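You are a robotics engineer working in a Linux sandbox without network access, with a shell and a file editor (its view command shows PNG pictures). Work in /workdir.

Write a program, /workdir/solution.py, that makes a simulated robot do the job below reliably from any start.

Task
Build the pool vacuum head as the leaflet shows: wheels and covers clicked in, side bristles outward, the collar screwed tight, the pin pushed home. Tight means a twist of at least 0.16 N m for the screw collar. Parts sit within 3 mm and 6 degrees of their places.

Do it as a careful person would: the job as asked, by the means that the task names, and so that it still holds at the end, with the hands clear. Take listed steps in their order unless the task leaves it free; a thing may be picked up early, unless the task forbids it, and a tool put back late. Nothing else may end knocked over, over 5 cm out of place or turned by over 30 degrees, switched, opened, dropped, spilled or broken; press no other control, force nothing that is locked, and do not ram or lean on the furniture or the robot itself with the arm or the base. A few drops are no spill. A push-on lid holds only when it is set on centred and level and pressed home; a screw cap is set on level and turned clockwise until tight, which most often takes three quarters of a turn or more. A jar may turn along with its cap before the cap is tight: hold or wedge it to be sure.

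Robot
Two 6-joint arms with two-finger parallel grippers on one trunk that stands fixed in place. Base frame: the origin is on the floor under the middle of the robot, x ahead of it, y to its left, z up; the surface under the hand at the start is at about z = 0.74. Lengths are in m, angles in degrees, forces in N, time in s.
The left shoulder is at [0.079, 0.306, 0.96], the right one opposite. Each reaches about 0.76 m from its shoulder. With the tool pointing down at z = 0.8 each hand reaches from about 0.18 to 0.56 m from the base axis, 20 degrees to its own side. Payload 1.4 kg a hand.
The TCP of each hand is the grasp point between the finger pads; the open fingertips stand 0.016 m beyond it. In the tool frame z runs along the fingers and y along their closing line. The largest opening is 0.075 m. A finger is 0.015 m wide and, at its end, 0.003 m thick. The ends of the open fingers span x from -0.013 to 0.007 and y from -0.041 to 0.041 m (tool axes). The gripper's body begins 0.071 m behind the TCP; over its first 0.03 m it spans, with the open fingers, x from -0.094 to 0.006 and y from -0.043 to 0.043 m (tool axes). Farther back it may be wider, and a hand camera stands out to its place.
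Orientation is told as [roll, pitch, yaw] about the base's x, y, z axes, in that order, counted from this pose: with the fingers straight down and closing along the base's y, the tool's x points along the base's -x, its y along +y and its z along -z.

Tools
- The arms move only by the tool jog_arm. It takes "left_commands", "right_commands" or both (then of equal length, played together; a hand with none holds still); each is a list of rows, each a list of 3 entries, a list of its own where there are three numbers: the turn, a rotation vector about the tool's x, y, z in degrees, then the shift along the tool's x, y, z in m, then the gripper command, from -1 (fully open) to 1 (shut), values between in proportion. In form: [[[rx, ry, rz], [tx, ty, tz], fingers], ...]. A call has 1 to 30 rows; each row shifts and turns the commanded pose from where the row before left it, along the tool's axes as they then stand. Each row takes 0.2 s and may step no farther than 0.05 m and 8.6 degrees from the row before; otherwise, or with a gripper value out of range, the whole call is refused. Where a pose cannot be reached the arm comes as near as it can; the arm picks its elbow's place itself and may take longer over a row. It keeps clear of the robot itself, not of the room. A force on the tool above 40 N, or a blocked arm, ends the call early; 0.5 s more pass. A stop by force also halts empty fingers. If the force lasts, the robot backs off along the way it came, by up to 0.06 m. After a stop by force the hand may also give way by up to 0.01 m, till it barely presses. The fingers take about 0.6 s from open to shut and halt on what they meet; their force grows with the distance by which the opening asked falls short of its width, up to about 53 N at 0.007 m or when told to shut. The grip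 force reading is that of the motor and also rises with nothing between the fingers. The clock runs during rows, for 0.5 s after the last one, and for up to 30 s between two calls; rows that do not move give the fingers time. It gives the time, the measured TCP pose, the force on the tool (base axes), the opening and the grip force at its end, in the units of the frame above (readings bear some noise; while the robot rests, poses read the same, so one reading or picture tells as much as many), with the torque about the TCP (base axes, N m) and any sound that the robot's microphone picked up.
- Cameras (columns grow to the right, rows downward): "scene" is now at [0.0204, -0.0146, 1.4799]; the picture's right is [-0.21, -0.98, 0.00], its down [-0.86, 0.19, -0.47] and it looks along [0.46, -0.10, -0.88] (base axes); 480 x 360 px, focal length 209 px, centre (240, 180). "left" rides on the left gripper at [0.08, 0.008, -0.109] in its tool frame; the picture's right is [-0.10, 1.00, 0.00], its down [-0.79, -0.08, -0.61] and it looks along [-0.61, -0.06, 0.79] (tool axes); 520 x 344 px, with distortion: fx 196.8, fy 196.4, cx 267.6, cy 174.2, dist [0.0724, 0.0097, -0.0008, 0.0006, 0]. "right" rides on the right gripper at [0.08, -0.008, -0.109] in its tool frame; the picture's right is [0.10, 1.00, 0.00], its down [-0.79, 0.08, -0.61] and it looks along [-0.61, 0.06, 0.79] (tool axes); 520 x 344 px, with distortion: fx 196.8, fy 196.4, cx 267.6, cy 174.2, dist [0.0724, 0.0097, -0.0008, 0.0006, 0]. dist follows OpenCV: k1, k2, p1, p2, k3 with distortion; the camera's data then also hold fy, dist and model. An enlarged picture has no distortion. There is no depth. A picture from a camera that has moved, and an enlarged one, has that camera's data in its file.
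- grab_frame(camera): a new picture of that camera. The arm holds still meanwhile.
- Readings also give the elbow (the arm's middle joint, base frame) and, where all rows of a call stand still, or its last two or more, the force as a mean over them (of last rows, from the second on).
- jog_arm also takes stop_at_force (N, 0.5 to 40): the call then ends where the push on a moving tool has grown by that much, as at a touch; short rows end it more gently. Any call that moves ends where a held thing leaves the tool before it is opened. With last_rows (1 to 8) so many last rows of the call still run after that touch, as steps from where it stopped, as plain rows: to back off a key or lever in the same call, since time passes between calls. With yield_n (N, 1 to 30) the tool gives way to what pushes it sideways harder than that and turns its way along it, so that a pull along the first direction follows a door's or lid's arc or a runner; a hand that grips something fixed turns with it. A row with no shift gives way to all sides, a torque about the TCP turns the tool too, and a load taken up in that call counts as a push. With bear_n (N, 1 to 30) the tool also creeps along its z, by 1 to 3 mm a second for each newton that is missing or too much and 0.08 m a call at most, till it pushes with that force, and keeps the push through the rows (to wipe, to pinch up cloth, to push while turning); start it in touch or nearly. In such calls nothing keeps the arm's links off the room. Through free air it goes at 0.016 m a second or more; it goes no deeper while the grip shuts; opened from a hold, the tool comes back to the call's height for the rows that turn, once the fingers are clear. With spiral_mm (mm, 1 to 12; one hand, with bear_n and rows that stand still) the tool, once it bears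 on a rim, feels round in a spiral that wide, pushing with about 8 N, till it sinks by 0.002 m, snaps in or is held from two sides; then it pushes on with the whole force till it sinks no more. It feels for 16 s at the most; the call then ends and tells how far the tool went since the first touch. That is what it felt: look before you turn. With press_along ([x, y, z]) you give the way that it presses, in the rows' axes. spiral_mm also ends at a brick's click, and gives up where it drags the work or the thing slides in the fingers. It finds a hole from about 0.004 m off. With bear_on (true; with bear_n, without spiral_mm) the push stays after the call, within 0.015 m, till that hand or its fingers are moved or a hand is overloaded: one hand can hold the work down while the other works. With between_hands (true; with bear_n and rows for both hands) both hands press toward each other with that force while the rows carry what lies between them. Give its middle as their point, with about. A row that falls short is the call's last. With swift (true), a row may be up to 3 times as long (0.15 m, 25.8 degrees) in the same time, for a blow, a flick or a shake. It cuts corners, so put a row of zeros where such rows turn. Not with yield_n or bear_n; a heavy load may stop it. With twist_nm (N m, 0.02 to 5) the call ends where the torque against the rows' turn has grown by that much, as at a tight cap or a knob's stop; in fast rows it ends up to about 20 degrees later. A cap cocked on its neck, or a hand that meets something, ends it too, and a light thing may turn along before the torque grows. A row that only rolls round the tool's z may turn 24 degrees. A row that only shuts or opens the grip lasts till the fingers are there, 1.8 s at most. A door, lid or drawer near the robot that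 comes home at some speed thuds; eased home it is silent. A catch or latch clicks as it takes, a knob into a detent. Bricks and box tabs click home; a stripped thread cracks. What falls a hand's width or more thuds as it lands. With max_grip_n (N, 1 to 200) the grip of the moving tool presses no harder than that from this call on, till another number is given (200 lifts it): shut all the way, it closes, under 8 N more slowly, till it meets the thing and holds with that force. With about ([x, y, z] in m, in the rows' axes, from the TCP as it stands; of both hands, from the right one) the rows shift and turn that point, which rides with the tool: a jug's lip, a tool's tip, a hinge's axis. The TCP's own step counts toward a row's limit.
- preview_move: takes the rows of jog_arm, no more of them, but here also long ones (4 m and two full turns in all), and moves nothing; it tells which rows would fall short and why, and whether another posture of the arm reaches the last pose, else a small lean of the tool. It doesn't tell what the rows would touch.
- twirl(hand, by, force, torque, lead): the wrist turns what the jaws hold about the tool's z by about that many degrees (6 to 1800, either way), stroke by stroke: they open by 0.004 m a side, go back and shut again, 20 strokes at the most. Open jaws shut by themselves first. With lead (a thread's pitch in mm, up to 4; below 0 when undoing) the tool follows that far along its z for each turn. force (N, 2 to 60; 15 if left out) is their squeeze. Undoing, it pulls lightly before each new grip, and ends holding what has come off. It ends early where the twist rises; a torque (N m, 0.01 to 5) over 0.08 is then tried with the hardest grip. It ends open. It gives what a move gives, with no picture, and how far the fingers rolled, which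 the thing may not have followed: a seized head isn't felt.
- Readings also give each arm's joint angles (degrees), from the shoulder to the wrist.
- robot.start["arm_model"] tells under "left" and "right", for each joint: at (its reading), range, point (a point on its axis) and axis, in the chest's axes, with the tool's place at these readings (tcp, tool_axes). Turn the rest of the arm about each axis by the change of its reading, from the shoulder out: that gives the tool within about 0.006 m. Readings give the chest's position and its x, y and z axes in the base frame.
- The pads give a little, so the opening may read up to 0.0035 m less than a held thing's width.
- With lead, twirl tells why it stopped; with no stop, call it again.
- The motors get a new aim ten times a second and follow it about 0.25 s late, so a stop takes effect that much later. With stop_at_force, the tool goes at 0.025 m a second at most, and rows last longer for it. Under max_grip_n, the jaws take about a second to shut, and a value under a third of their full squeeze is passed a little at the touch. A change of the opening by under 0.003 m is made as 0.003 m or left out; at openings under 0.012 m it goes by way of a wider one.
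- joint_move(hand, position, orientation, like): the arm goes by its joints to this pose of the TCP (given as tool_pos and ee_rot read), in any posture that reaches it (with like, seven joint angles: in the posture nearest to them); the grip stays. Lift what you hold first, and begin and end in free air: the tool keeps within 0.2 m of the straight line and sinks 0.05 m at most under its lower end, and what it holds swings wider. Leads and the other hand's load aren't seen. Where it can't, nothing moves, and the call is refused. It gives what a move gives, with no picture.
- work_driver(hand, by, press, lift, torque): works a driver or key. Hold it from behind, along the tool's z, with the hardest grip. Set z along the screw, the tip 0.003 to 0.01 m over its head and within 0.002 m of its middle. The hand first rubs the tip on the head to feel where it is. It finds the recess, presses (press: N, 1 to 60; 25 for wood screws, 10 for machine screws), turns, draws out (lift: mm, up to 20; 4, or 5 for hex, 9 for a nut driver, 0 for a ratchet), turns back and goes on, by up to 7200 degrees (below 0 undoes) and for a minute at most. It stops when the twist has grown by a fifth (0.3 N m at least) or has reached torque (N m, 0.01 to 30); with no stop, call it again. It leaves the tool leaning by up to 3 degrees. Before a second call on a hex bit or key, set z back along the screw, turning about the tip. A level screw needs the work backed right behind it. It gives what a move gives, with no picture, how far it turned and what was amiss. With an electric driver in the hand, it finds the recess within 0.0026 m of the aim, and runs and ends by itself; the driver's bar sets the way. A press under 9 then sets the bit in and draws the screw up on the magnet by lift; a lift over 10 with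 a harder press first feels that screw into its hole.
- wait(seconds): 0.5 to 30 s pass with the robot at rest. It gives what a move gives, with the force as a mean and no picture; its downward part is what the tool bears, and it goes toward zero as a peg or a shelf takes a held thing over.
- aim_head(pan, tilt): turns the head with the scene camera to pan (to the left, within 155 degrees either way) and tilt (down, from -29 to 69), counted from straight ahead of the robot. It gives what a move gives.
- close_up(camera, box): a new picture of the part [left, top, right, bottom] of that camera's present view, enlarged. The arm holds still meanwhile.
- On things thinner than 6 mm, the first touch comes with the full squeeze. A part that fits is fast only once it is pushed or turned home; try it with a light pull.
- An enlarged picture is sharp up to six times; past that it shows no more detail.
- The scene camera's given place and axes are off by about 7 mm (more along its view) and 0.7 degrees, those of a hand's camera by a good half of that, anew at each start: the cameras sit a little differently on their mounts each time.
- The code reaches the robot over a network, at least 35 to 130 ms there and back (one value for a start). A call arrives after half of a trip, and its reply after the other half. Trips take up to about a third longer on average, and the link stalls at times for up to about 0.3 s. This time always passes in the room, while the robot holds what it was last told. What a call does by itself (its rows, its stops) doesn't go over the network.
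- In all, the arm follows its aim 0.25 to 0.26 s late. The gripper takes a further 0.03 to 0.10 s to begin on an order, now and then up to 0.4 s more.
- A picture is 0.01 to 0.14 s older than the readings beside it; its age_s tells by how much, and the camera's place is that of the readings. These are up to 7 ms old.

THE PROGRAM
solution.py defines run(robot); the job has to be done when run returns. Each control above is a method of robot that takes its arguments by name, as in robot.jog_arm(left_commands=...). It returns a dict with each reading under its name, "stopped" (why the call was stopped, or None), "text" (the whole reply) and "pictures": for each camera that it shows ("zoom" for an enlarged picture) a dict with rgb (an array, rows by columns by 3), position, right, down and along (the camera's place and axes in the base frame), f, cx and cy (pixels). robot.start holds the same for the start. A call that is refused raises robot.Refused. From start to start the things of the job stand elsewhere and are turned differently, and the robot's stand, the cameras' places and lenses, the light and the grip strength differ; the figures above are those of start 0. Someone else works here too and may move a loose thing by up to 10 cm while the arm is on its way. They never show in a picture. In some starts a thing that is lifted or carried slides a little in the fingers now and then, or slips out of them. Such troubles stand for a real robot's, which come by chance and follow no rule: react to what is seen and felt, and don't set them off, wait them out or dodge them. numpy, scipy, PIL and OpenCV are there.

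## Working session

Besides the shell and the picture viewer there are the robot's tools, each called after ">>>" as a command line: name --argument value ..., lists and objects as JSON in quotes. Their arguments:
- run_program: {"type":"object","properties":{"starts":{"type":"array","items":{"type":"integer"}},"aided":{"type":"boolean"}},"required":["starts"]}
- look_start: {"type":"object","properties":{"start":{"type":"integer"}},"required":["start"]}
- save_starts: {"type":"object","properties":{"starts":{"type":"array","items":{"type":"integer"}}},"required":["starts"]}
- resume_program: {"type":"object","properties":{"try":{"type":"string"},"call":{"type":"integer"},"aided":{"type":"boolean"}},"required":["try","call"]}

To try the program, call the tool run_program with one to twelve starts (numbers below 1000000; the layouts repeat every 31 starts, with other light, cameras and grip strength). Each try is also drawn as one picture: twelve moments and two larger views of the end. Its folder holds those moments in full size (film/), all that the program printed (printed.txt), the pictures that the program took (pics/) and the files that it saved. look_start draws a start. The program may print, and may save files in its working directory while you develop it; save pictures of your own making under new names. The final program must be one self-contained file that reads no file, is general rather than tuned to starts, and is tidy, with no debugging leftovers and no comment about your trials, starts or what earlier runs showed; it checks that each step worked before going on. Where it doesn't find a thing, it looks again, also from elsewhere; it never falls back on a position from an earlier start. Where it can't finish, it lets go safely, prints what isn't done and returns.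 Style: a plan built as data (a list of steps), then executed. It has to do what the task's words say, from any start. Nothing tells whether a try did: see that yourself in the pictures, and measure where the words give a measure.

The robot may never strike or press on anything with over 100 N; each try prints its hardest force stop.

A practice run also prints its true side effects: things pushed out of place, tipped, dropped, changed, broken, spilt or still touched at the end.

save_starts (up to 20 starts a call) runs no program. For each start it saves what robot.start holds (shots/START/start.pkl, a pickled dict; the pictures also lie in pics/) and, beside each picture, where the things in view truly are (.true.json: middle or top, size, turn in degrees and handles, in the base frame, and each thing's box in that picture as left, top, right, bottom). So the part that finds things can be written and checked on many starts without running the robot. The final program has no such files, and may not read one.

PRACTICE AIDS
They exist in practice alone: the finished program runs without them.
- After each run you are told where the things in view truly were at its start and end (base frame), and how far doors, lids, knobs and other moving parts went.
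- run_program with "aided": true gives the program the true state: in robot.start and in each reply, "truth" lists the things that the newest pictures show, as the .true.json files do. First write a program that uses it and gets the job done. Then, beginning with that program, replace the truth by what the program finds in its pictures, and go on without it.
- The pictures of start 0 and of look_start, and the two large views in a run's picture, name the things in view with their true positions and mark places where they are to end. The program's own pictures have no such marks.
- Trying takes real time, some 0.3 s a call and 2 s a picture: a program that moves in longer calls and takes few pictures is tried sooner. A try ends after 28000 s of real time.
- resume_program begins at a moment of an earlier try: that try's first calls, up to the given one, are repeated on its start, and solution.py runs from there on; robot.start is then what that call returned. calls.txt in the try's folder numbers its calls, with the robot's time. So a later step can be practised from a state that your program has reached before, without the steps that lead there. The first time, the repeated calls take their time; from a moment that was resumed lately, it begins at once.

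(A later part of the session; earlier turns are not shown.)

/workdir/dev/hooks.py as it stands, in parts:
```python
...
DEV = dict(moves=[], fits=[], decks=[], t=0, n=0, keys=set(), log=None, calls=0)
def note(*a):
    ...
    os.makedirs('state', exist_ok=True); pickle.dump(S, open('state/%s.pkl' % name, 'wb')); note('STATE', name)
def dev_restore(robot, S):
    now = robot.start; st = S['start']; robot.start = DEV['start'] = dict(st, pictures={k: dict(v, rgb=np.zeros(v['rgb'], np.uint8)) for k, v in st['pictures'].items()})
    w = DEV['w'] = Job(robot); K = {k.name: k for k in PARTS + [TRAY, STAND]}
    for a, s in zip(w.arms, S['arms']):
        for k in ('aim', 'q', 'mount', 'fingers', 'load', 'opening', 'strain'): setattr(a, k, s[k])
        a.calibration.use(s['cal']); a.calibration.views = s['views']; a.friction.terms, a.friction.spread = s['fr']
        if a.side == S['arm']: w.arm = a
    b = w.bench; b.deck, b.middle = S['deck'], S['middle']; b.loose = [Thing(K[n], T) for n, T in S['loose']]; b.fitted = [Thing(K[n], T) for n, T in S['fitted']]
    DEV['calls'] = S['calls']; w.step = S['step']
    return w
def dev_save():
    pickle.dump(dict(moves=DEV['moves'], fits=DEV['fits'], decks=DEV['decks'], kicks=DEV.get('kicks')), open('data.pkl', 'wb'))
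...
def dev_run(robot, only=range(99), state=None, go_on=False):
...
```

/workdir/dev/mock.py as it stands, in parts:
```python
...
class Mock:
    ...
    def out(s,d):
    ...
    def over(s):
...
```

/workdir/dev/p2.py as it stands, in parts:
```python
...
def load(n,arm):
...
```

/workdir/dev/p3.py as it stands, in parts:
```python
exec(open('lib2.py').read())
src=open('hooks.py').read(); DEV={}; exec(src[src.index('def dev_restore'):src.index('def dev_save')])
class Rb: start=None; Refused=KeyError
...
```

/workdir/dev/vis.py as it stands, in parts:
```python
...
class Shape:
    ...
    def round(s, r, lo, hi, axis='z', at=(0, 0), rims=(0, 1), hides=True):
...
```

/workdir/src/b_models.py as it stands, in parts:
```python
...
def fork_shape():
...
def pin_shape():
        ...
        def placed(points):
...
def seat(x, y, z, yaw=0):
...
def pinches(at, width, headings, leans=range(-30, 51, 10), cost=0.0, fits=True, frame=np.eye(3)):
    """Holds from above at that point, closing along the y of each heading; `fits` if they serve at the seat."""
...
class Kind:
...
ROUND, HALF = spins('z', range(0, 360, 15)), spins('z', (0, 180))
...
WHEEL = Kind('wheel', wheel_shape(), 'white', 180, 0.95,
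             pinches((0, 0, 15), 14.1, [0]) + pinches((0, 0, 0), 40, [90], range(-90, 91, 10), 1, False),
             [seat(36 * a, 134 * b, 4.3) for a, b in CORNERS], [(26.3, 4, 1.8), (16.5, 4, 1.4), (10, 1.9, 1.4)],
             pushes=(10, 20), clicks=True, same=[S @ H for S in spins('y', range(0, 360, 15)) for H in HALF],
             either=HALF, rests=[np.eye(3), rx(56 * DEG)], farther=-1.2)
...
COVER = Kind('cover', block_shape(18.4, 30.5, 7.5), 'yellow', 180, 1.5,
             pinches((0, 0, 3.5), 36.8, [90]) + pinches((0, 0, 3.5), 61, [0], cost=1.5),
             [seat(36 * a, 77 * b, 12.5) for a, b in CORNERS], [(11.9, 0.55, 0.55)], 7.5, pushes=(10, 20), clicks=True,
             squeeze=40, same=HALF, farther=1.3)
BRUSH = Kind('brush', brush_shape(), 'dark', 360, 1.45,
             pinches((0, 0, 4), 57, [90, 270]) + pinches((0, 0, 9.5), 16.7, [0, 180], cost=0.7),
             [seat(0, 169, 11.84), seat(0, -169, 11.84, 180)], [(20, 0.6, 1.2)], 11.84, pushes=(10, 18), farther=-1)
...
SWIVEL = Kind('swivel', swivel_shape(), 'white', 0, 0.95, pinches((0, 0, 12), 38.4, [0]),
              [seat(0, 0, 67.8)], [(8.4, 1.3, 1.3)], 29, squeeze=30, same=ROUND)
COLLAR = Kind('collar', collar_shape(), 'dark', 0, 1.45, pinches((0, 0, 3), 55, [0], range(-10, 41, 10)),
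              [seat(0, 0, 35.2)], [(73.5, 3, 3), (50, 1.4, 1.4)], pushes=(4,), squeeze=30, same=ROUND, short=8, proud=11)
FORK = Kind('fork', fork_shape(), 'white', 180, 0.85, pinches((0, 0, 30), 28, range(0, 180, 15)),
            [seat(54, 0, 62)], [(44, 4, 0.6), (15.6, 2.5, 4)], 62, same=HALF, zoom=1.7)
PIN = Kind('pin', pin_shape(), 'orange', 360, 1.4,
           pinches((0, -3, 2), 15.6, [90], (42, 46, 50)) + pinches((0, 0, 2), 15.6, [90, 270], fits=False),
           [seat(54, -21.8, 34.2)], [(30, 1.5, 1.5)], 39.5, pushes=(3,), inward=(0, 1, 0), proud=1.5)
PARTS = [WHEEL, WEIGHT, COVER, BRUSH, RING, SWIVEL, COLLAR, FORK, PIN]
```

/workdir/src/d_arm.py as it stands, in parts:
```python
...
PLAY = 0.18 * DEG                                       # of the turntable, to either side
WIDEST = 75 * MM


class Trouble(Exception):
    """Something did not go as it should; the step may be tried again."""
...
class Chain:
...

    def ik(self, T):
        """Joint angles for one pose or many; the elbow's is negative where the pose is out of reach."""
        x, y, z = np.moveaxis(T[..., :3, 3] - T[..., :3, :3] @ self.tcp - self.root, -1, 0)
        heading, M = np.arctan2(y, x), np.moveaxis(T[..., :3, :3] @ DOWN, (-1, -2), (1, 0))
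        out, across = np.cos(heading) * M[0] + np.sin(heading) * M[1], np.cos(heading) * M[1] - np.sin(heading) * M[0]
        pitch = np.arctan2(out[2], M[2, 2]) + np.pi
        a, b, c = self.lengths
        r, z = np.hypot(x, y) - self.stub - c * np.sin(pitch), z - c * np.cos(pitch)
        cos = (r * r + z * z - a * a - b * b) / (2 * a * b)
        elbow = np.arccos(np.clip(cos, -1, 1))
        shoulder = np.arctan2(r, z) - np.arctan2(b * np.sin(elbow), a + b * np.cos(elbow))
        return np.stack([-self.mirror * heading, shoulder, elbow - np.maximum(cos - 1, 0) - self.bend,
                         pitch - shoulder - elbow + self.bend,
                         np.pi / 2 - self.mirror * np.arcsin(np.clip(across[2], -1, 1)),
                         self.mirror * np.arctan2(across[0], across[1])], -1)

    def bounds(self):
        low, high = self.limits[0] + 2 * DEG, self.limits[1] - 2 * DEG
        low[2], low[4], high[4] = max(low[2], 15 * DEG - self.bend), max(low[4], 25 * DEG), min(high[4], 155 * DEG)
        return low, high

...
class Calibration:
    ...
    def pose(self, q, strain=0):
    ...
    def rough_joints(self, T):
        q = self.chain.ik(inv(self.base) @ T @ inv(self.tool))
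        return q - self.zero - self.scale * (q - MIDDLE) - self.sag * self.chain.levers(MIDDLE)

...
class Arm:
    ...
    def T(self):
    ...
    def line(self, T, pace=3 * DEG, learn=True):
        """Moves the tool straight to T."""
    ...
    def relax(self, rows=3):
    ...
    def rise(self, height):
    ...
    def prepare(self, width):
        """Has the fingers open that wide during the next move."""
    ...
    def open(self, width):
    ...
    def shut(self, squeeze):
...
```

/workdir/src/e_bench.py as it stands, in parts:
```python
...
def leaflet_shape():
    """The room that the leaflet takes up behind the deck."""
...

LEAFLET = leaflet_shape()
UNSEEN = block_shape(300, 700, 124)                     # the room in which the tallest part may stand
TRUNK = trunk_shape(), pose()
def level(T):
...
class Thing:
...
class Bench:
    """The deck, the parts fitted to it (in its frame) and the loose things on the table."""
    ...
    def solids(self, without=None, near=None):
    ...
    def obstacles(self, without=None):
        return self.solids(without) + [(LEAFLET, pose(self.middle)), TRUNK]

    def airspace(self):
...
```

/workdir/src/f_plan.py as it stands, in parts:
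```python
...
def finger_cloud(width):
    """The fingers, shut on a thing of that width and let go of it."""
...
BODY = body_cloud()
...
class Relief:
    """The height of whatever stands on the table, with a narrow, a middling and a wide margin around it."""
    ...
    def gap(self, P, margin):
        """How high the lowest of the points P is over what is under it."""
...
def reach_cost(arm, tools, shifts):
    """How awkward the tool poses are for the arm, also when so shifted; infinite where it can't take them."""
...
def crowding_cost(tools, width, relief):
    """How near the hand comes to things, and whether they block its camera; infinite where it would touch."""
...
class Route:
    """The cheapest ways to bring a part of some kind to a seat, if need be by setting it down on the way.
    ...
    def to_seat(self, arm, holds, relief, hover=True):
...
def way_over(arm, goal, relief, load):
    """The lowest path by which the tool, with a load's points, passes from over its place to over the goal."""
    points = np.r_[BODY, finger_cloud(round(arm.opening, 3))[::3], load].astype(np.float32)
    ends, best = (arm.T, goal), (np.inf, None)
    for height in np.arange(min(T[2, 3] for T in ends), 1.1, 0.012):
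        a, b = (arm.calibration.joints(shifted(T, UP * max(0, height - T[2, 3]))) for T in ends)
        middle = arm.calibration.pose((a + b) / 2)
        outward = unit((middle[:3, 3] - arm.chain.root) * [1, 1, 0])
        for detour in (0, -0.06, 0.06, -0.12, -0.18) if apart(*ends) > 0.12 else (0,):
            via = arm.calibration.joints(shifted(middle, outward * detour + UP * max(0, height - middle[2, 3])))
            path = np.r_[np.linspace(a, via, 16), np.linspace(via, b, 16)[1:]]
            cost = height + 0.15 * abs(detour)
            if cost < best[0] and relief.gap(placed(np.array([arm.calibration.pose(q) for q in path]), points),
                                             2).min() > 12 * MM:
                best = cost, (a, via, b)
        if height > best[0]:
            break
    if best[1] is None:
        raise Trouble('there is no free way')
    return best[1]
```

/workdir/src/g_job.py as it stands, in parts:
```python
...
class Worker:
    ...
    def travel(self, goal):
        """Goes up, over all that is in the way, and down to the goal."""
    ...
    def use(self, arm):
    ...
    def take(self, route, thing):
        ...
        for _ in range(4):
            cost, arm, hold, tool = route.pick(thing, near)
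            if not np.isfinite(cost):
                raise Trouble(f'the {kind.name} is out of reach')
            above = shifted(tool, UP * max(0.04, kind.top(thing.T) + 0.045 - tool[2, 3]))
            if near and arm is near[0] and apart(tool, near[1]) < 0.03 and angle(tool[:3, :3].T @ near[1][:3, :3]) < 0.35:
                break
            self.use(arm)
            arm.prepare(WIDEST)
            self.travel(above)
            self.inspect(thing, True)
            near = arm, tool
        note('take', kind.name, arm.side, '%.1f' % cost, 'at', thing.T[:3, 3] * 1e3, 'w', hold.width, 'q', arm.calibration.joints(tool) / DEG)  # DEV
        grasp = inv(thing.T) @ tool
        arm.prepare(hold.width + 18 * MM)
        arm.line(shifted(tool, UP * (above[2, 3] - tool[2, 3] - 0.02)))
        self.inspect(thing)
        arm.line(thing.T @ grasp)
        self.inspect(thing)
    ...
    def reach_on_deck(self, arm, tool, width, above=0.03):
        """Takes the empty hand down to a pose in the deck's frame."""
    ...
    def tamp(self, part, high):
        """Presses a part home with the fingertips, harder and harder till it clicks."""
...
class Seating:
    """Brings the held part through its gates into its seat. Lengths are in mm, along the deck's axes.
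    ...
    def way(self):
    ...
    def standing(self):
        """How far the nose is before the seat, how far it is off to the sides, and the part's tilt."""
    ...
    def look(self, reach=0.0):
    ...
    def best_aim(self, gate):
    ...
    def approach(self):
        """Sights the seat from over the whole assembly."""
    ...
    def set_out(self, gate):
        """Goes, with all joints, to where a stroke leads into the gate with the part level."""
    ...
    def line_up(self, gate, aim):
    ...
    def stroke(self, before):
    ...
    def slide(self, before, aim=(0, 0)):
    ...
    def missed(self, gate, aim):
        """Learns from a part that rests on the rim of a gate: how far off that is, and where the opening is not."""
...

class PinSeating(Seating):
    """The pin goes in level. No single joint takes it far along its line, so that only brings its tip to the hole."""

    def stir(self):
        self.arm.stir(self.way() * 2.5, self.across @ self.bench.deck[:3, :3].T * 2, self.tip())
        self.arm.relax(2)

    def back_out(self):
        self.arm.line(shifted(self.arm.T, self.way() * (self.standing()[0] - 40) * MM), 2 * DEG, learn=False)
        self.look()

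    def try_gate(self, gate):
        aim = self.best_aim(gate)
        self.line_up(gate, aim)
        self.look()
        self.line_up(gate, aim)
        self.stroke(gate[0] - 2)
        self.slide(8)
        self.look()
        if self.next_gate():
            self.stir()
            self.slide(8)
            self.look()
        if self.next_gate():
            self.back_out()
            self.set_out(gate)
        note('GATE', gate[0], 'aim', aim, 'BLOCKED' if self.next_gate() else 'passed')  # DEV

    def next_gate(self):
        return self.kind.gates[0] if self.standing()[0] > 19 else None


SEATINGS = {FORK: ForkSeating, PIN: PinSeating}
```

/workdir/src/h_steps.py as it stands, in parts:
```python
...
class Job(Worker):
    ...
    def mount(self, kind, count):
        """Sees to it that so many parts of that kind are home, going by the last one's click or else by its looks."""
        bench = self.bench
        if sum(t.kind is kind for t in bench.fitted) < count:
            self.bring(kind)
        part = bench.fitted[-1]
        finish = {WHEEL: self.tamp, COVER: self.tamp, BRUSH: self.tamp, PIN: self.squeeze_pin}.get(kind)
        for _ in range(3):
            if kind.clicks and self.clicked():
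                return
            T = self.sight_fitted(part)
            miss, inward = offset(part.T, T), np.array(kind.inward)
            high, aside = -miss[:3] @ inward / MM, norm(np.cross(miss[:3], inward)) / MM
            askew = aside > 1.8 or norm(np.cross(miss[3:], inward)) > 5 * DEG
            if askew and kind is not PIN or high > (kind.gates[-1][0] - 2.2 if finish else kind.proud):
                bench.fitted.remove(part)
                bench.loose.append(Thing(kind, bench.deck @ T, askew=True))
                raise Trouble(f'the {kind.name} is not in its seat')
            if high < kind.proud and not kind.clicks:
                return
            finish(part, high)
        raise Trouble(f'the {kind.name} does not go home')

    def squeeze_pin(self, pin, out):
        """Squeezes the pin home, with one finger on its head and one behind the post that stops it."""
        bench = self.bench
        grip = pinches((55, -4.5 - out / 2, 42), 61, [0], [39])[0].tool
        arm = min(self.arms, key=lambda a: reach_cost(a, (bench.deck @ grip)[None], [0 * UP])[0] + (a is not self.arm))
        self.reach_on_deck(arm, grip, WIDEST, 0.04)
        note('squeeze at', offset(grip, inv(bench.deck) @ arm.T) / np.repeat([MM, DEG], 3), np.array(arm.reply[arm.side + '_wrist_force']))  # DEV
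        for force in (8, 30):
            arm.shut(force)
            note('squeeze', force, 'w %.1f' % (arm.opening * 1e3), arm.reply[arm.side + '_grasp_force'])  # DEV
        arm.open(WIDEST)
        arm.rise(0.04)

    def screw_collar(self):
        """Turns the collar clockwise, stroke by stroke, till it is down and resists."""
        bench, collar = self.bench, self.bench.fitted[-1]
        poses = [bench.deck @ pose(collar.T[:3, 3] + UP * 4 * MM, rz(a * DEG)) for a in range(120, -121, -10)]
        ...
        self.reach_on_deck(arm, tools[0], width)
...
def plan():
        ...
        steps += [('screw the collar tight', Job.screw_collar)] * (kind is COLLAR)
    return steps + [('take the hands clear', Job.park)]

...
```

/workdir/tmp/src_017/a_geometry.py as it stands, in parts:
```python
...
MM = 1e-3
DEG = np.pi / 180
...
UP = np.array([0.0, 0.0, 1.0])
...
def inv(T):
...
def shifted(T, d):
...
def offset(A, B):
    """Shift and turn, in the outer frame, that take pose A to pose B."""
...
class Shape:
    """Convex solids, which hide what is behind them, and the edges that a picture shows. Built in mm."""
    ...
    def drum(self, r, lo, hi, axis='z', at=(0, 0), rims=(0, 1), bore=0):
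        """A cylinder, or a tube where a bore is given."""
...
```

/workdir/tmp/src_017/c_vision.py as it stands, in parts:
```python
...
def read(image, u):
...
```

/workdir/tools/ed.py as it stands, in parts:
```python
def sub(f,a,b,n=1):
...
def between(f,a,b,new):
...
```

```bash
cd /workdir/tools && cat ed.py && cat > /tmp/e1.py <<'E'
from ed import *
sub(D, '''    def ik(self, T):
        """Joint angles for one pose or many; the elbow's is negative where the pose is out of reach."""
''', '''    def ik(self, T, bent=0.0):
        """Joint angles for one pose or many. A pose that is too far out for an elbow that stays so much bent is
        drawn in, and the elbow's angle then tells by how much it falls short."""
''')
sub(D, '''        cos = (r * r + z * z - a * a - b * b) / (2 * a * b)
        elbow = np.arccos(np.clip(cos, -1, 1))
''', '''        short = np.maximum(0, r - np.sqrt(np.maximum(0, a * a + b * b + 2 * a * b * np.cos(bent) - z * z)))
        r = r - short
        elbow = np.arccos(np.clip((r * r + z * z - a * a - b * b) / (2 * a * b), -1, 1))
''')
sub(D, 'elbow - np.maximum(cos - 1, 0) - self.bend,', 'elbow - self.bend - 10 * short,')
sub(D, 'max(low[2], 15 * DEG - self.bend)', 'max(low[2], STRAIGHTEST - self.bend)')
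sub(D, 'WIDEST = 75 * MM\n', 'STRAIGHTEST = 15 * DEG                                  # that the elbow is let be\nWIDEST = 75 * MM\n')
sub(D, 'q = self.chain.ik(inv(self.base) @ T @ inv(self.tool))', 'q = self.chain.ik(inv(self.base) @ T @ inv(self.tool), STRAIGHTEST)')
sub(F, '''    points = np.r_[BODY, finger_cloud(round(arm.opening, 3))[::3], load].astype(np.float32)
''', '''    width = max(arm.opening, (1 - arm.fingers) * WIDEST / 2)
    points = np.r_[BODY, finger_cloud(round(width, 3))[::3], load].astype(np.float32)
''')
sub(E, '''LEAFLET = leaflet_shape()
''', '''def berth_shape(radius, top):
    """The room that is kept clear around a tall part, which is easily knocked over."""
    s = Shape()
    s.drum(radius, 0, top)
    return s


LEAFLET = leaflet_shape()
BERTHS = {FORK: berth_shape(29, 70), SWIVEL: berth_shape(27, 33)}
''')
sub(E, '''        return self.solids(without) + [(LEAFLET, pose(self.middle)), TRUNK]
''', '''        berths = [(BERTHS[t.kind], level(t.T)) for t in self.loose
                  if t is not without and t.kind in BERTHS and t.T[2, 2] > 0.9]
        return self.solids(without) + berths + [(LEAFLET, pose(self.middle)), TRUNK]
''')
sub(G, '''            arm.prepare(WIDEST)
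            self.travel(above)
''', '''            roomy = Relief(bench.obstacles(thing)).gap(placed(above, finger_cloud(WIDEST)), 2) > 5 * MM
            arm.prepare(WIDEST if roomy else hold.width + 18 * MM)
            self.travel(above)
''')
sub(B, '''FORK = Kind('fork', fork_shape(), 'white', 180, 0.85, pinches((0, 0, 30), 28, range(0, 180, 15)),
            [seat(54, 0, 62)], [(44, 4, 0.6), (15.6, 2.5, 4)], 62, same=HALF, zoom=1.7)
''', '''FORK = Kind('fork', fork_shape(), 'white', 180, 0.85,       # from ahead, the swivel would hide its seat
            pinches((0, 0, 30), 28, (45, 135)) + pinches((0, 0, 30), 28, (60, 120), cost=0.4)
            + pinches((0, 0, 30), 28, (75, 90, 105), cost=1.2) + pinches((0, 0, 30), 28, (-25, 0, 25), fits=False),
            [seat(54, 0, 62)], [(44, 2, 0.6), (15.6, 0.85, 2)], 62, same=HALF, zoom=2.0)
''')
between(B, "PIN = Kind('pin'", "PARTS =", '''PIN = Kind('pin', pin_shape(), 'orange', 360, 1.4,
           pinches((0, -3, 2), 15.6, [90], (30, 33, 36)) + pinches((0, 0, 2), 15.6, [90, 270], fits=False),
           [seat(54, -21.8, 34.2)], [(29, 1.5, 1.5)], 39.5, inward=(0, 1, 0), short=11, proud=21, zoom=2.6)
''')
between(G, 'class PinSeating(Seating):', 'SEATINGS =', '''class PinSeating(Seating):
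    """The pin goes in level. No single joint takes it far along its line, so that only brings its tip to the hole."""

    def next_gate(self):
        return self.kind.gates[0] if self.standing()[0] > 25.5 else None

    def try_gate(self, gate):
        aim = self.best_aim(gate)
        self.line_up(gate, aim)
        self.look()
        self.line_up(gate, aim)
        self.stroke(gate[0] - 2)
        self.look()  # DEV
        self.slide(19)
        self.look()
        note('GATE', gate[0], 'aim', aim, 'BLOCKED' if self.next_gate() else 'passed')  # DEV
        if self.next_gate():
            self.missed(gate, aim)
            self.set_out(gate)

    def push_home(self):
        """Held lightly, the pin follows its holes and does not jam."""
        for squeeze in (6, 12, 20):
            if self.standing()[0] > self.kind.short + 3:
                self.arm.shut(squeeze)
                self.slide(self.kind.short - 1)
                self.look()
                note('light', squeeze, self.arm.reply[self.arm.side + '_grasp_force'])  # DEV


''')
between(H, '    def squeeze_pin(self, pin, out):', '    def screw_collar', '''    def squeeze_pin(self):
        """Squeezes the pin home, with one finger on its head and one behind the post that stops it."""
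        bench = self.bench
        grip = pinches((55, -12.5, 42), 61, [0], [39])[0].tool
        arm = min(self.arms, key=lambda a: reach_cost(a, (bench.deck @ grip)[None], [0 * UP])[0] + (a is not self.arm))
        self.reach_on_deck(arm, grip, WIDEST, 0.04)
        note('squeeze at', offset(grip, inv(bench.deck) @ arm.T) / np.repeat([MM, DEG], 3), np.array(arm.reply[arm.side + '_wrist_force']))  # DEV
        arm.line(bench.deck @ shifted(grip, [0, 7 * MM, 0]), 1.5 * DEG, learn=False)
        for force in (8, 30):
            arm.shut(force)
            note('squeeze', force, 'w %.1f' % (arm.opening * 1e3), arm.reply[arm.side + '_grasp_force'])  # DEV
        home = 51.5 * MM < arm.opening < 55 * MM
        arm.open(WIDEST)
        arm.rise(0.04)
        if not home:
            raise Trouble('the pin does not go home')

''')
sub(H, "        finish = {WHEEL: self.tamp, COVER: self.tamp, BRUSH: self.tamp, PIN: self.squeeze_pin}.get(kind)\n", '')
sub(H, "if askew and kind is not PIN or high > (kind.gates[-1][0] - 2.2 if finish else kind.proud):", "if askew and kind is not PIN or high > (kind.gates[-1][0] - 2.2 if len(kind.pushes) > 1 else kind.proud):")
sub(H, "            finish(part, high)\n", "            self.tamp(part, high)\n")
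sub(H, "    return steps + [('take the hands clear', Job.park)]", "    return steps + [('push the pin home', Job.squeeze_pin), ('take the hands clear', Job.park)]")
E
PYTHONPATH=. python /tmp/e1.py; cat ../dev/mock.py | head -120
```

```text
def sub(f,a,b,n=1):
    s=open(f).read(); assert s.count(a)>=1,(f,a); assert n==0 or s.count(a)==n,(f,a,s.count(a)); open(f,'w').write(s.replace(a,b))
def between(f,a,b,new):
    s=open(f).read(); i=s.index(a); j=s.index(b,i+1) if b else len(s); open(f,'w').write(s[:i]+new+s[j:])
A,B,C,D,E,F,G,H=['/workdir/src/'+n+'.py' for n in 'a_geometry b_models c_vision d_arm e_bench f_plan g_job h_steps'.split()]
"""mock.py layouts...: runs the whole plan on an ideal robot with the vision patched out."""
from lib2 import *
import lib2, traceback
V=os.environ.get('V')
class Mock:
    class Refused(Exception): pass
    def __init__(s,st):
        s.start=pickle.load(open(f'../shots/{st%31}/start.pkl','rb')); s.r={k:v for k,v in s.start.items() if k!='pictures'}; s.r['stopped']=None; s.calls=0; s.t=0
        s.cmd={d:pose(s.r[d+'_tool_pos'],Rotation.from_euler('xyz',s.r[d+'_ee_rot'],degrees=True).as_matrix()@DOWN) for d in ('left','right')}; s.q={}; s.turned=0
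    def out(s,d):
        a=s.w.arms[d=='right']; c=a.chain.ik(s.cmd[d])-a.sag(a.q); q=s.q.get(d,c); b=a.friction.lead(np.ones(6),a.chain.levers(q))-a.friction.lead(np.zeros(6),a.chain.levers(q))
        s.q[d]=q=np.clip(q,c-abs(b),c+abs(b)); T=a.chain.fk(q)
        s.r[d+'_tool_pos']=T[:3,3]; s.r[d+'_ee_rot']=Rotation.from_matrix(T[:3,:3]@DOWN).as_euler('xyz',degrees=True)
    def jog_arm(s,left_commands=None,right_commands=None,**o):
        s.calls+=1; r={}
        for d,rows in (('left',left_commands),('right',right_commands)):
            for t,sh,f in rows or ():
                assert norm(t)<=8.6 and norm(sh)<=.05 and abs(f)<=1 and len(rows)<=30
                s.cmd[d]=s.cmd[d]@pose(sh,rot(np.array(t)*DEG)); s.out(d); s.t+=.2
                s.r[d+'_gripper_width']=(1-f)/2*WIDEST if f<1 else s.width
                if 'twist_nm' in o:
                    s.turned+=abs(t[2])
                    if s.turned>300: return dict(s.r,stopped='twist')
        s.t+=.6
        return dict(s.r)
    def joint_move(s,hand,position,orientation,like):
        s.cmd[hand]=pose(position,Rotation.from_euler('xyz',orientation,degrees=True).as_matrix()@DOWN); s.out(hand); return dict(s.r)
    def close_up(s,camera,box): return dict(pictures=dict(zoom=dict(rgb=np.full((86,130,3),128,np.uint8),f=50,cx=65,cy=43)))
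    def wait(s,seconds): return dict(s.r)
lib2.measure=lambda shape,T,*a,**k:(T,.6)
Bench.inspect=lambda *a:True
Bench.sight_deck=Bench.glimpse_deck=lambda s,*a:(s.deck,.5)
Worker.find_fingers=lambda s:True
Calibration.learn=lambda s,*a:s.views.append(a)
Friction.learn=lambda *a:None
_pick=Route.pick; _take=Worker.take; _press=Arm.press; _over=Bench.overview
def pick(s,*a):
    r=_pick(s,*a); R.width=r[2].width; return r
Route.pick=pick
def press(s,force,at,*a,**k):
    aim=s.aim; _press(s,force*.02,at,*a)
    if norm(force)>(30 if len(R.w.bench.fitted)%3==0 else 15): s.sounds+='snap'
Arm.press=press
def nudge(s,turns): s.follow(s.q+turns,moving=turns!=0)
Arm.nudge=nudge
Arm.resists=lambda s,w:True
Arm.stir=lambda *a:None
_sf=Worker.sight_fitted
Worker.sight_fitted=lambda s,p:(_sf(s,p),p.T)[1]
RELAYS=[]
_sd=Worker.set_down
def sd(s,*a): RELAYS.append(s.kind.name); return _sd(s,*a)
Worker.set_down=sd
_dn=Worker.draw_nearer
def dn(s,t):
    pull=best_pull(s.arms,t,Relief(s.bench.obstacles(t)))[2]; RELAYS.append('PULL-'+t.kind.name); sv=s.survey
    s.survey=lambda: s.bench.loose.append(Thing(t.kind,shifted(t.T,pull*.8))); _dn(s,t); del s.survey
Worker.draw_nearer=dn
_pa=Worker.put_aside
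def pa(s,t,c): _pa(s,t,c); RELAYS.append('ASIDE(%d,%d)'%tuple(s.bench.loose[-1].T[:2,3]*1e3))
Worker.put_aside=pa
if V: lib2.note=lambda *a: print('  ',*a) if a[0] in V.split(',') or V=='all' else None
else: lib2.note=lambda *a: print('   ',*a) if a[0]=='TROUBLE' else None
for st in map(int,sys.argv[1:]):
    D=pickle.load(open(glob.glob(f'../runs/*_start{st}/scene.pkl')[0],'rb')); m=mosaic0(D); lib2.mosaic=lambda r: Picture(m,given_pose(m),.85)
    R=Mock(st); w=R.w=Job(R); t0=time.time(); R.width=.05
    def over(s):
        if s.deck is None:
            f=f'../tmp/over{st}.pkl'
            if os.path.exists(f):
                s.deck,s.middle,L=pickle.load(open(f,'rb')); s.loose=[Thing(KINDS[n],T) for n,T in L]
            else:
                _over(s); pickle.dump((s.deck,s.middle,[(t.kind.name,t.T) for t in s.loose]),open(f,'wb'))
            print(st,'missing',[k.name for k in PARTS if s.missing(k)],end=' ')
            for k in PARTS:
                if s.missing(k): s.loose.append(Thing(k,k.lying(rz(1),*(s.middle[:2]+[.22,-.27]))))
    Bench.overview=over
    try:
        for name,*step in plan():
            if V: print(name)
            tr=w.attempt(*step)
            if tr:
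                print(st,'FAILED',name,repr(tr)); pickle.dump((w.bench.deck,w.bench.middle,[(t.kind.name,t.T) for t in w.bench.loose],[(t.kind.name,t.T) for t in w.bench.fitted]),open(f'../tmp/fail{st}.pkl','wb')); break
    except Exception: traceback.print_exc()
    print(st,'calls',R.calls,'time %.0f'%R.t,'cpu %.0f'%(time.time()-t0),'relays',*RELAYS,flush=True); RELAYS.clear()
```

```bash
cd /workdir/dev && export OMP_NUM_THREADS=1; (python mock.py 31 32 33 34 35 36 37 38 39 40 > /tmp/ma.txt 2>&1 & python mock.py 41 42 43 44 45 46 47 48 49 50 > /tmp/mb.txt 2>&1; wait); cat /tmp/ma.txt /tmp/mb.txt | cut -c1-220; cat mockx.py
```

```text
31 missing ['pin']     TROUBLE Trouble('the pin does not go home')
    TROUBLE Trouble('the pin does not go home')
    TROUBLE Trouble('the pin does not go home')
    TROUBLE Trouble('the pin does not go home')
    TROUBLE Trouble('the pin does not go home')
31 FAILED push the pin home Trouble('the pin does not go home')
31 calls 565 time 1451 cpu 46 relays wheel wheel wheel cover pin
32 missing []     TROUBLE Trouble('the pin does not go home')
    TROUBLE Trouble('the pin does not go home')
    TROUBLE Trouble('the pin does not go home')
    TROUBLE Trouble('the pin does not go home')
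    TROUBLE Trouble('the pin does not go home')
32 FAILED push the pin home Trouble('the pin does not go home')
32 calls 489 time 1244 cpu 16 relays
33 missing []     TROUBLE Trouble('the pin does not go home')
    TROUBLE Trouble('the pin does not go home')
    TROUBLE Trouble('the pin does not go home')
    TROUBLE Trouble('the pin does not go home')
    TROUBLE Trouble('the pin does not go home')
33 FAILED push the pin home Trouble('the pin does not go home')
33 calls 525 time 1348 cpu 29 relays wheel cover pin
34 missing ['brush']     TROUBLE Trouble('the pin does not go home')
    TROUBLE Trouble('the pin does not go home')
    TROUBLE Trouble('the pin does not go home')
    TROUBLE Trouble('the pin does not go home')
    TROUBLE Trouble('the pin does not go home')
34 FAILED push the pin home Trouble('the pin does not go home')
34 calls 539 time 1382 cpu 22 relays weight brush brush
35 missing []     TROUBLE Trouble('the pin does not go home')
    TROUBLE Trouble('the pin does not go home')
    TROUBLE Trouble('the pin does not go home')
    TROUBLE Trouble('the pin does not go home')
    TROUBLE Trouble('the pin does not go home')
35 FAILED push the pin home Trouble('the pin does not go home')
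35 calls 564 time 1424 cpu 33 relays wheel wheel brush brush fork ASIDE(372,-598)
36 missing []     TROUBLE Trouble('the pin does not go home')
    TROUBLE Trouble('the pin does not go home')
    TROUBLE Trouble('the pin does not go home')
    TROUBLE Trouble('the pin does not go home')
    TROUBLE Trouble('the pin does not go home')
36 FAILED push the pin home Trouble('the pin does not go home')
36 calls 547 time 1372 cpu 19 relays brush fork ASIDE(612,-418) brush
37 missing []     TROUBLE Trouble('the pin does not go home')
    TROUBLE Trouble('the pin does not go home')
    TROUBLE Trouble('the pin does not go home')
    TROUBLE Trouble('the pin does not go home')
    TROUBLE Trouble('the pin does not go home')
37 FAILED push the pin home Trouble('the pin does not go home')
37 calls 530 time 1366 cpu 20 relays cover brush pin
38 missing []     TROUBLE Trouble('the pin does not go home')
    TROUBLE Trouble('the pin does not go home')
    TROUBLE Trouble('the pin does not go home')
    TROUBLE Trouble('the pin does not go home')
    TROUBLE Trouble('the pin does not go home')
38 FAILED push the pin home Trouble('the pin does not go home')
38 calls 562 time 1363 cpu 18 relays brush pin pin pin pin pin
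39 missing []     TROUBLE Trouble('the pin does not go home')
    TROUBLE Trouble('the pin does not go home')
    TROUBLE Trouble('the pin does not go home')
    TROUBLE Trouble('the pin does not go home')
    TROUBLE Trouble('the pin does not go home')
39 FAILED push the pin home Trouble('the pin does not go home')
39 calls 526 time 1345 cpu 19 relays PULL-weight cover brush
40 missing []     TROUBLE Trouble('the pin could not be brought to its seat')
    TROUBLE Trouble('the pin could not be brought to its seat')
    TROUBLE Trouble('the pin could not be brought to its seat')
    TROUBLE Trouble('the pin could not be brought to its seat')
    TROUBLE Trouble('the pin could not be brought to its seat')
40 FAILED fit the pin Trouble('the pin could not be brought to its seat')
40 calls 744 time 1705 cpu 34 relays brush pin pin pin pin pin pin pin pin pin pin pin pin pin pin pin pin pin pin pin pin pin pin pin pin pin pin pin pin pin pin
41 missing []     TROUBLE Trouble('the pin does not go home')
    TROUBLE Trouble('the pin does not go home')
    TROUBLE Trouble('the pin does not go home')
    TROUBLE Trouble('the pin does not go home')
    TROUBLE Trouble('the pin does not go home')
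41 FAILED push the pin home Trouble('the pin does not go home')
41 calls 586 time 1504 cpu 52 relays wheel wheel wheel weight PULL-cover brush pin
42 missing []     TROUBLE Trouble('the pin does not go home')
    TROUBLE Trouble('the pin does not go home')
    TROUBLE Trouble('the pin does not go home')
    TROUBLE Trouble('the pin does not go home')
    TROUBLE Trouble('the pin does not go home')
42 FAILED push the pin home Trouble('the pin does not go home')
42 calls 510 time 1291 cpu 17 relays weight
43 missing []     TROUBLE Trouble('the pin does not go home')
    TROUBLE Trouble('the pin does not go home')
    TROUBLE Trouble('the pin does not go home')
    TROUBLE Trouble('the pin does not go home')
    TROUBLE Trouble('the pin does not go home')
43 FAILED push the pin home Trouble('the pin does not go home')
43 calls 531 time 1362 cpu 29 relays wheel wheel weight pin
44 missing []     TROUBLE Trouble('the pin does not go home')
    TROUBLE Trouble('the pin does not go home')
    TROUBLE Trouble('the pin does not go home')
    TROUBLE Trouble('the pin does not go home')
    TROUBLE Trouble('the pin does not go home')
44 FAILED push the pin home Trouble('the pin does not go home')
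44 calls 516 time 1313 cpu 21 relays wheel pin
45 missing []     TROUBLE Trouble('the pin does not go home')
    TROUBLE Trouble('the pin does not go home')
    TROUBLE Trouble('the pin does not go home')
    TROUBLE Trouble('the pin does not go home')
    TROUBLE Trouble('the pin does not go home')
45 FAILED push the pin home Trouble('the pin does not go home')
45 calls 552 time 1406 cpu 31 relays wheel wheel weight weight cover
46 missing []     TROUBLE Trouble('the pin does not go home')
    TROUBLE Trouble('the pin does not go home')
    TROUBLE Trouble('the pin does not go home')
    TROUBLE Trouble('the pin does not go home')
    TROUBLE Trouble('the pin does not go home')
46 FAILED push the pin home Trouble('the pin does not go home')
46 calls 483 time 1235 cpu 20 relays
47 missing []     TROUBLE Trouble('the pin does not go home')
    TROUBLE Trouble('the pin does not go home')
    TROUBLE Trouble('the pin does not go home')
    TROUBLE Trouble('the pin does not go home')
    TROUBLE Trouble('the pin does not go home')
47 FAILED push the pin home Trouble('the pin does not go home')
47 calls 532 time 1371 cpu 27 relays brush fork PULL-pin
48 missing []     TROUBLE Trouble('the pin does not go home')
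    TROUBLE Trouble('the pin does not go home')
    TROUBLE Trouble('the pin does not go home')
    TROUBLE Trouble('the pin does not go home')
    TROUBLE Trouble('the pin does not go home')
48 FAILED push the pin home Trouble('the pin does not go home')
48 calls 503 time 1279 cpu 29 relays wheel
49 missing []     TROUBLE Trouble('the pin does not go home')
    TROUBLE Trouble('the pin does not go home')
    TROUBLE Trouble('the pin does not go home')
    TROUBLE Trouble('the pin does not go home')
    TROUBLE Trouble('the pin does not go home')
49 FAILED push the pin home Trouble('the pin does not go home')
49 calls 550 time 1410 cpu 27 relays fork ASIDE(540,-454) brush pin
50 missing []     TROUBLE Trouble('the pin does not go home')
    TROUBLE Trouble('the pin does not go home')
    TROUBLE Trouble('the pin does not go home')
    TROUBLE Trouble('the pin does not go home')
    TROUBLE Trouble('the pin does not go home')
50 FAILED push the pin home Trouble('the pin does not go home')
50 calls 567 time 1475 cpu 38 relays wheel wheel weight fork ASIDE(300,-84) PULL-pin PULL-pin
import sys,re
x=open(sys.argv.pop(1)).read(); s=open('mock.py').read()
x=x[:x.index('def run(robot)')]
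s=s.replace("for st in map(int","exec(%r,lib2.__dict__)\nfor st in map(int"%x)
exec(s)
```

```bash
cd /workdir/dev && export OMP_NUM_THREADS=1; python - <<'E'
s=open('mock.py').read()
s=s.replace("RELAYS=[]\n","RELAYS=[]\n_sq=Job.squeeze_pin\ndef sq(s): R.width=.0536; _sq(s)\nJob.squeeze_pin=sq\n",1)
open('mock.py','w').write(s)
E
cat > p4.py <<'E'
exec(open('lib2.py').read())
src=open('hooks.py').read(); DEV={}; exec(src[src.index('def dev_restore'):src.index('def dev_save')])
class Rb: start=None; Refused=KeyError
S=pickle.load(open('../runs/019_start63/state/19.pkl','rb')); w=dev_restore(Rb(),S); b=w.bench; b.loose=[]
for a in w.arms: a.calibration.use(0*a.calibration.values)
b.fitted=[Thing(k,s) for k in PARTS[:-1] for s in k.seats]
H=pinches((0,-3,2),15.6,[90],(30,33,36,39,42,46))+pinches((0,-3,2),15.6,[270],(-30,-36,-42))
for x in (.33,.38,.46):
  for y in (-.19,-.1,0,.06,.12):
    b.deck=pose((x,y,.756)); b.middle=np.array([x,y,.74]); rel=Relief(b.obstacles()); r=Route(b,w.arms,PIN,PIN.seats[0])
    c=[r.to_seat(a,H,rel) for a in w.arms]; T=c[1][1][1]
    print(x,y,c[1][0].round(1),c[0][0].round(1).min(), (w.arms[1].calibration.rough_joints(T)/DEG).round(),crowding_cost(c[1][1],.0156,rel)[:3])
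E
python p4.py
```

```text
0.33 -0.19 [2.8 3.  2.5 1.9 2.3 3.  1.  1.4 3. ] inf [  3.  24. 119.  35.  57. -87.] [1.8 1.8 1. ]
0.33 -0.1 [2.8 3.  2.4 1.7 2.  2.4 1.1 1.4 3. ] inf [ 18.  25. 118.  25.  59. -69.] [1.8 1.8 1. ]
0.33 0 [2.8 3.  2.4 1.7 2.  2.4 inf inf inf] inf [ 32.  31. 109.  21.  63. -53.] [1.8 1.8 1. ]
0.33 0.06 [2.8 3.  2.4 1.7 2.  2.4 inf inf inf] inf [ 39.  37. 100.  21.  65. -46.] [1.8 1.8 1. ]
0.33 0.12 [2.8 3.  2.4 1.7 2.  2.4 inf inf inf] inf [ 45.  44.  87.  24.  67. -40.] [1.8 1.8 1. ]
0.38 -0.19 [2.8 3.  2.5 1.8 2.2 2.8 1.  1.4 3. ] inf [  2.  33. 105.  40.  57. -87.] [1.8 1.8 1. ]
0.38 -0.1 [2.8 3.  2.4 1.7 2.  2.4 1.  1.4 3. ] inf [ 16.  34. 104.  32.  58. -71.] [1.8 1.8 1. ]
0.38 0 [2.8 3.  2.4 1.7 2.  2.4 2.8 3.1 4.6] inf [ 29.  39.  95.  28.  61. -57.] [1.8 1.8 1. ]
0.38 0.06 [2.8 3.  2.4 1.7 2.  2.4 inf inf inf] inf [ 35.  45.  85.  29.  64. -50.] [1.8 1.8 1. ]
0.38 0.12 [2.8 3.  2.4 1.7 2.  2.4 inf inf inf] inf [ 41.  53.  71.  33.  66. -44.] [1.8 1.8 1. ]
0.46 -0.19 [2.8 3.  2.4 1.7 2.1 2.6 1.  1.4 3. ] inf [  2.  49.  77.  53.  57. -88.] [1.8 1.8 1. ]
0.46 -0.1 [2.8 3.  2.4 1.7 2.  2.4 1.  1.4 3. ] inf [ 13.  50.  76.  46.  58. -74.] [1.8 1.8 1. ]
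0.46 0 [2.8 3.  2.4 1.7 2.  2.4 2.2 2.5 4. ] inf [ 24.  56.  65.  45.  60. -62.] [1.8 1.8 1. ]
0.46 0.06 [2.9 3.  2.4 1.7 2.  2.4 inf inf inf] inf [ 30.  63.  51.  48.  62. -55.] [1.8 1.8 1. ]
0.46 0.12 [inf inf 4.4 2.2 2.  2.4 inf inf inf] inf [ 36.  74.  25.  56.  64. -49.] [1.8 1.8 1. ]
```

```bash
cd /workdir/tools && cat > /tmp/e1.py <<'E'
from ed import *
between(B, "PIN = Kind('pin'", "PARTS =", '''PIN = Kind('pin', pin_shape(), 'orange', 360, 1.4,          # the more the hand leans, the less the pin's tip shows
           [pinches((0, -3, 2), 15.6, [90], [lean], 0.25 * (lean - 33))[0] for lean in (33, 36, 39, 42)]
           + pinches((0, 0, 2), 15.6, [90, 270], fits=False),
           [seat(54, -21.8, 34.2)], [(29, 1.5, 1.5)], 39.5, inward=(0, 1, 0), short=12, proud=21, zoom=2.6)
''')
E
PYTHONPATH=. python /tmp/e1.py; cd ../dev; cat > x20.py <<'E'
class ForkTrials:
    def __init__(s, w, seat, tool): s.a = w, seat, tool
    def run(s):
        for trial in range(6):
            self = (Seating, ForkSeating)[trial % 2](*s.a); note('TRIAL fork', trial); d0 = self.bench.deck; out = []
            self.approach(); self.set_out(self.kind.gates[0])
            for _ in range(7):
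                gate = self.next_gate()
                if gate is None:
                    self.push_home(); self.arm.relax(); self.look(); break
                self.try_gate(gate); out.append(int(gate[0]))
            note('RESULT fork', type(self).__name__, out, '%.1f' % self.standing()[0], self.standing()[1], 'deck', offset(d0, self.bench.deck)[[0, 1, 5]] / [MM, MM, DEG])
            self.arm.rise(0.05)
        Seating(*s.a).run()
class PinTrials(PinSeating):
    def run(self):
        gate = self.kind.gates[0]; odds = self.odds.copy()
        for trial in range(6):
            note('TRIAL pin', trial); out = []; self.odds, self.farther = odds.copy(), 0
            self.approach(); d0 = self.bench.deck; self.set_out(gate)
            for _ in range(4):
                if not self.next_gate():
                    out.append(self.standing()[0]); self.push_home(); out.append(self.standing()[0]); break
                self.try_gate(gate)
            note('RESULT pin', _, np.array(out), 'deck', offset(d0, self.bench.deck)[[0, 1, 5]] / [MM, MM, DEG])
            self.arm.line(shifted(self.arm.T, self.way() * (self.standing()[0] - 40) * MM), 2 * DEG, learn=False); self.arm.shut(50); self.look()
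        super().run()
SEATINGS.update({FORK: ForkTrials, PIN: PinTrials})
_obst = Bench.obstacles
def obst(self, without=None):
    return _obst(self, without) + [(k.shape, self.deck @ k.seats[0]) for k in (SWIVEL, COLLAR)]
Bench.obstacles = obst
def run(robot):
    dev_run(robot, [0, 5, 6, 7, 8, 19, 20, 21, 22], go_on=True)
E
export OMP_NUM_THREADS=1; (python mock.py 38 40 47 50 35 > /tmp/ma.txt 2>&1 & python mockx.py x20.py 32 38 > /tmp/mb.txt 2>&1; wait); cat /tmp/ma.txt /tmp/mb.txt | cut -c1-220
```

```text
38 missing [] 38 calls 459 time 1178 cpu 24 relays brush
40 missing [] 40 calls 474 time 1237 cpu 17 relays brush pin
47 missing [] 47 calls 483 time 1281 cpu 18 relays brush fork PULL-pin
50 missing [] 50 calls 521 time 1391 cpu 31 relays wheel wheel weight fork ASIDE(300,-84) PULL-pin PULL-pin
35 missing [] 35 calls 515 time 1335 cpu 27 relays wheel wheel brush brush fork ASIDE(372,-598)
32 missing []     TROUBLE Trouble('the ring is out of reach')
    TROUBLE Trouble('the ring is out of reach')
    TROUBLE Trouble('the ring is out of reach')
    TROUBLE Trouble('the ring is out of reach')
    TROUBLE Trouble('the ring is out of reach')
32 FAILED fit the ring Trouble('the ring is out of reach')
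32 calls 377 time 998 cpu 22 relays weight weight weight
38 missing []     TROUBLE Trouble('the ring is out of reach')
    TROUBLE Trouble('the ring is out of reach')
    TROUBLE Trouble('the ring is out of reach')
    TROUBLE Trouble('the ring is out of reach')
    TROUBLE Trouble('the ring is out of reach')
38 FAILED fit the ring Trouble('the ring is out of reach')
38 calls 382 time 1015 cpu 19 relays weight cover brush
```

```bash
cd /workdir/dev && sed -i 's/for k in (SWIVEL, COLLAR)\]/for k in (SWIVEL, COLLAR) if len(self.fitted) > 3 and self.fitted[0].kind is WEIGHT]/' x20.py && export OMP_NUM_THREADS=1 && python mockx.py x20.py 32 | cut -c1-200; cd .. && python tools/build.py dev/x20.py
```

```text
32 missing [] 32 calls 577 time 1439 cpu 16 relays
2424 lines
```

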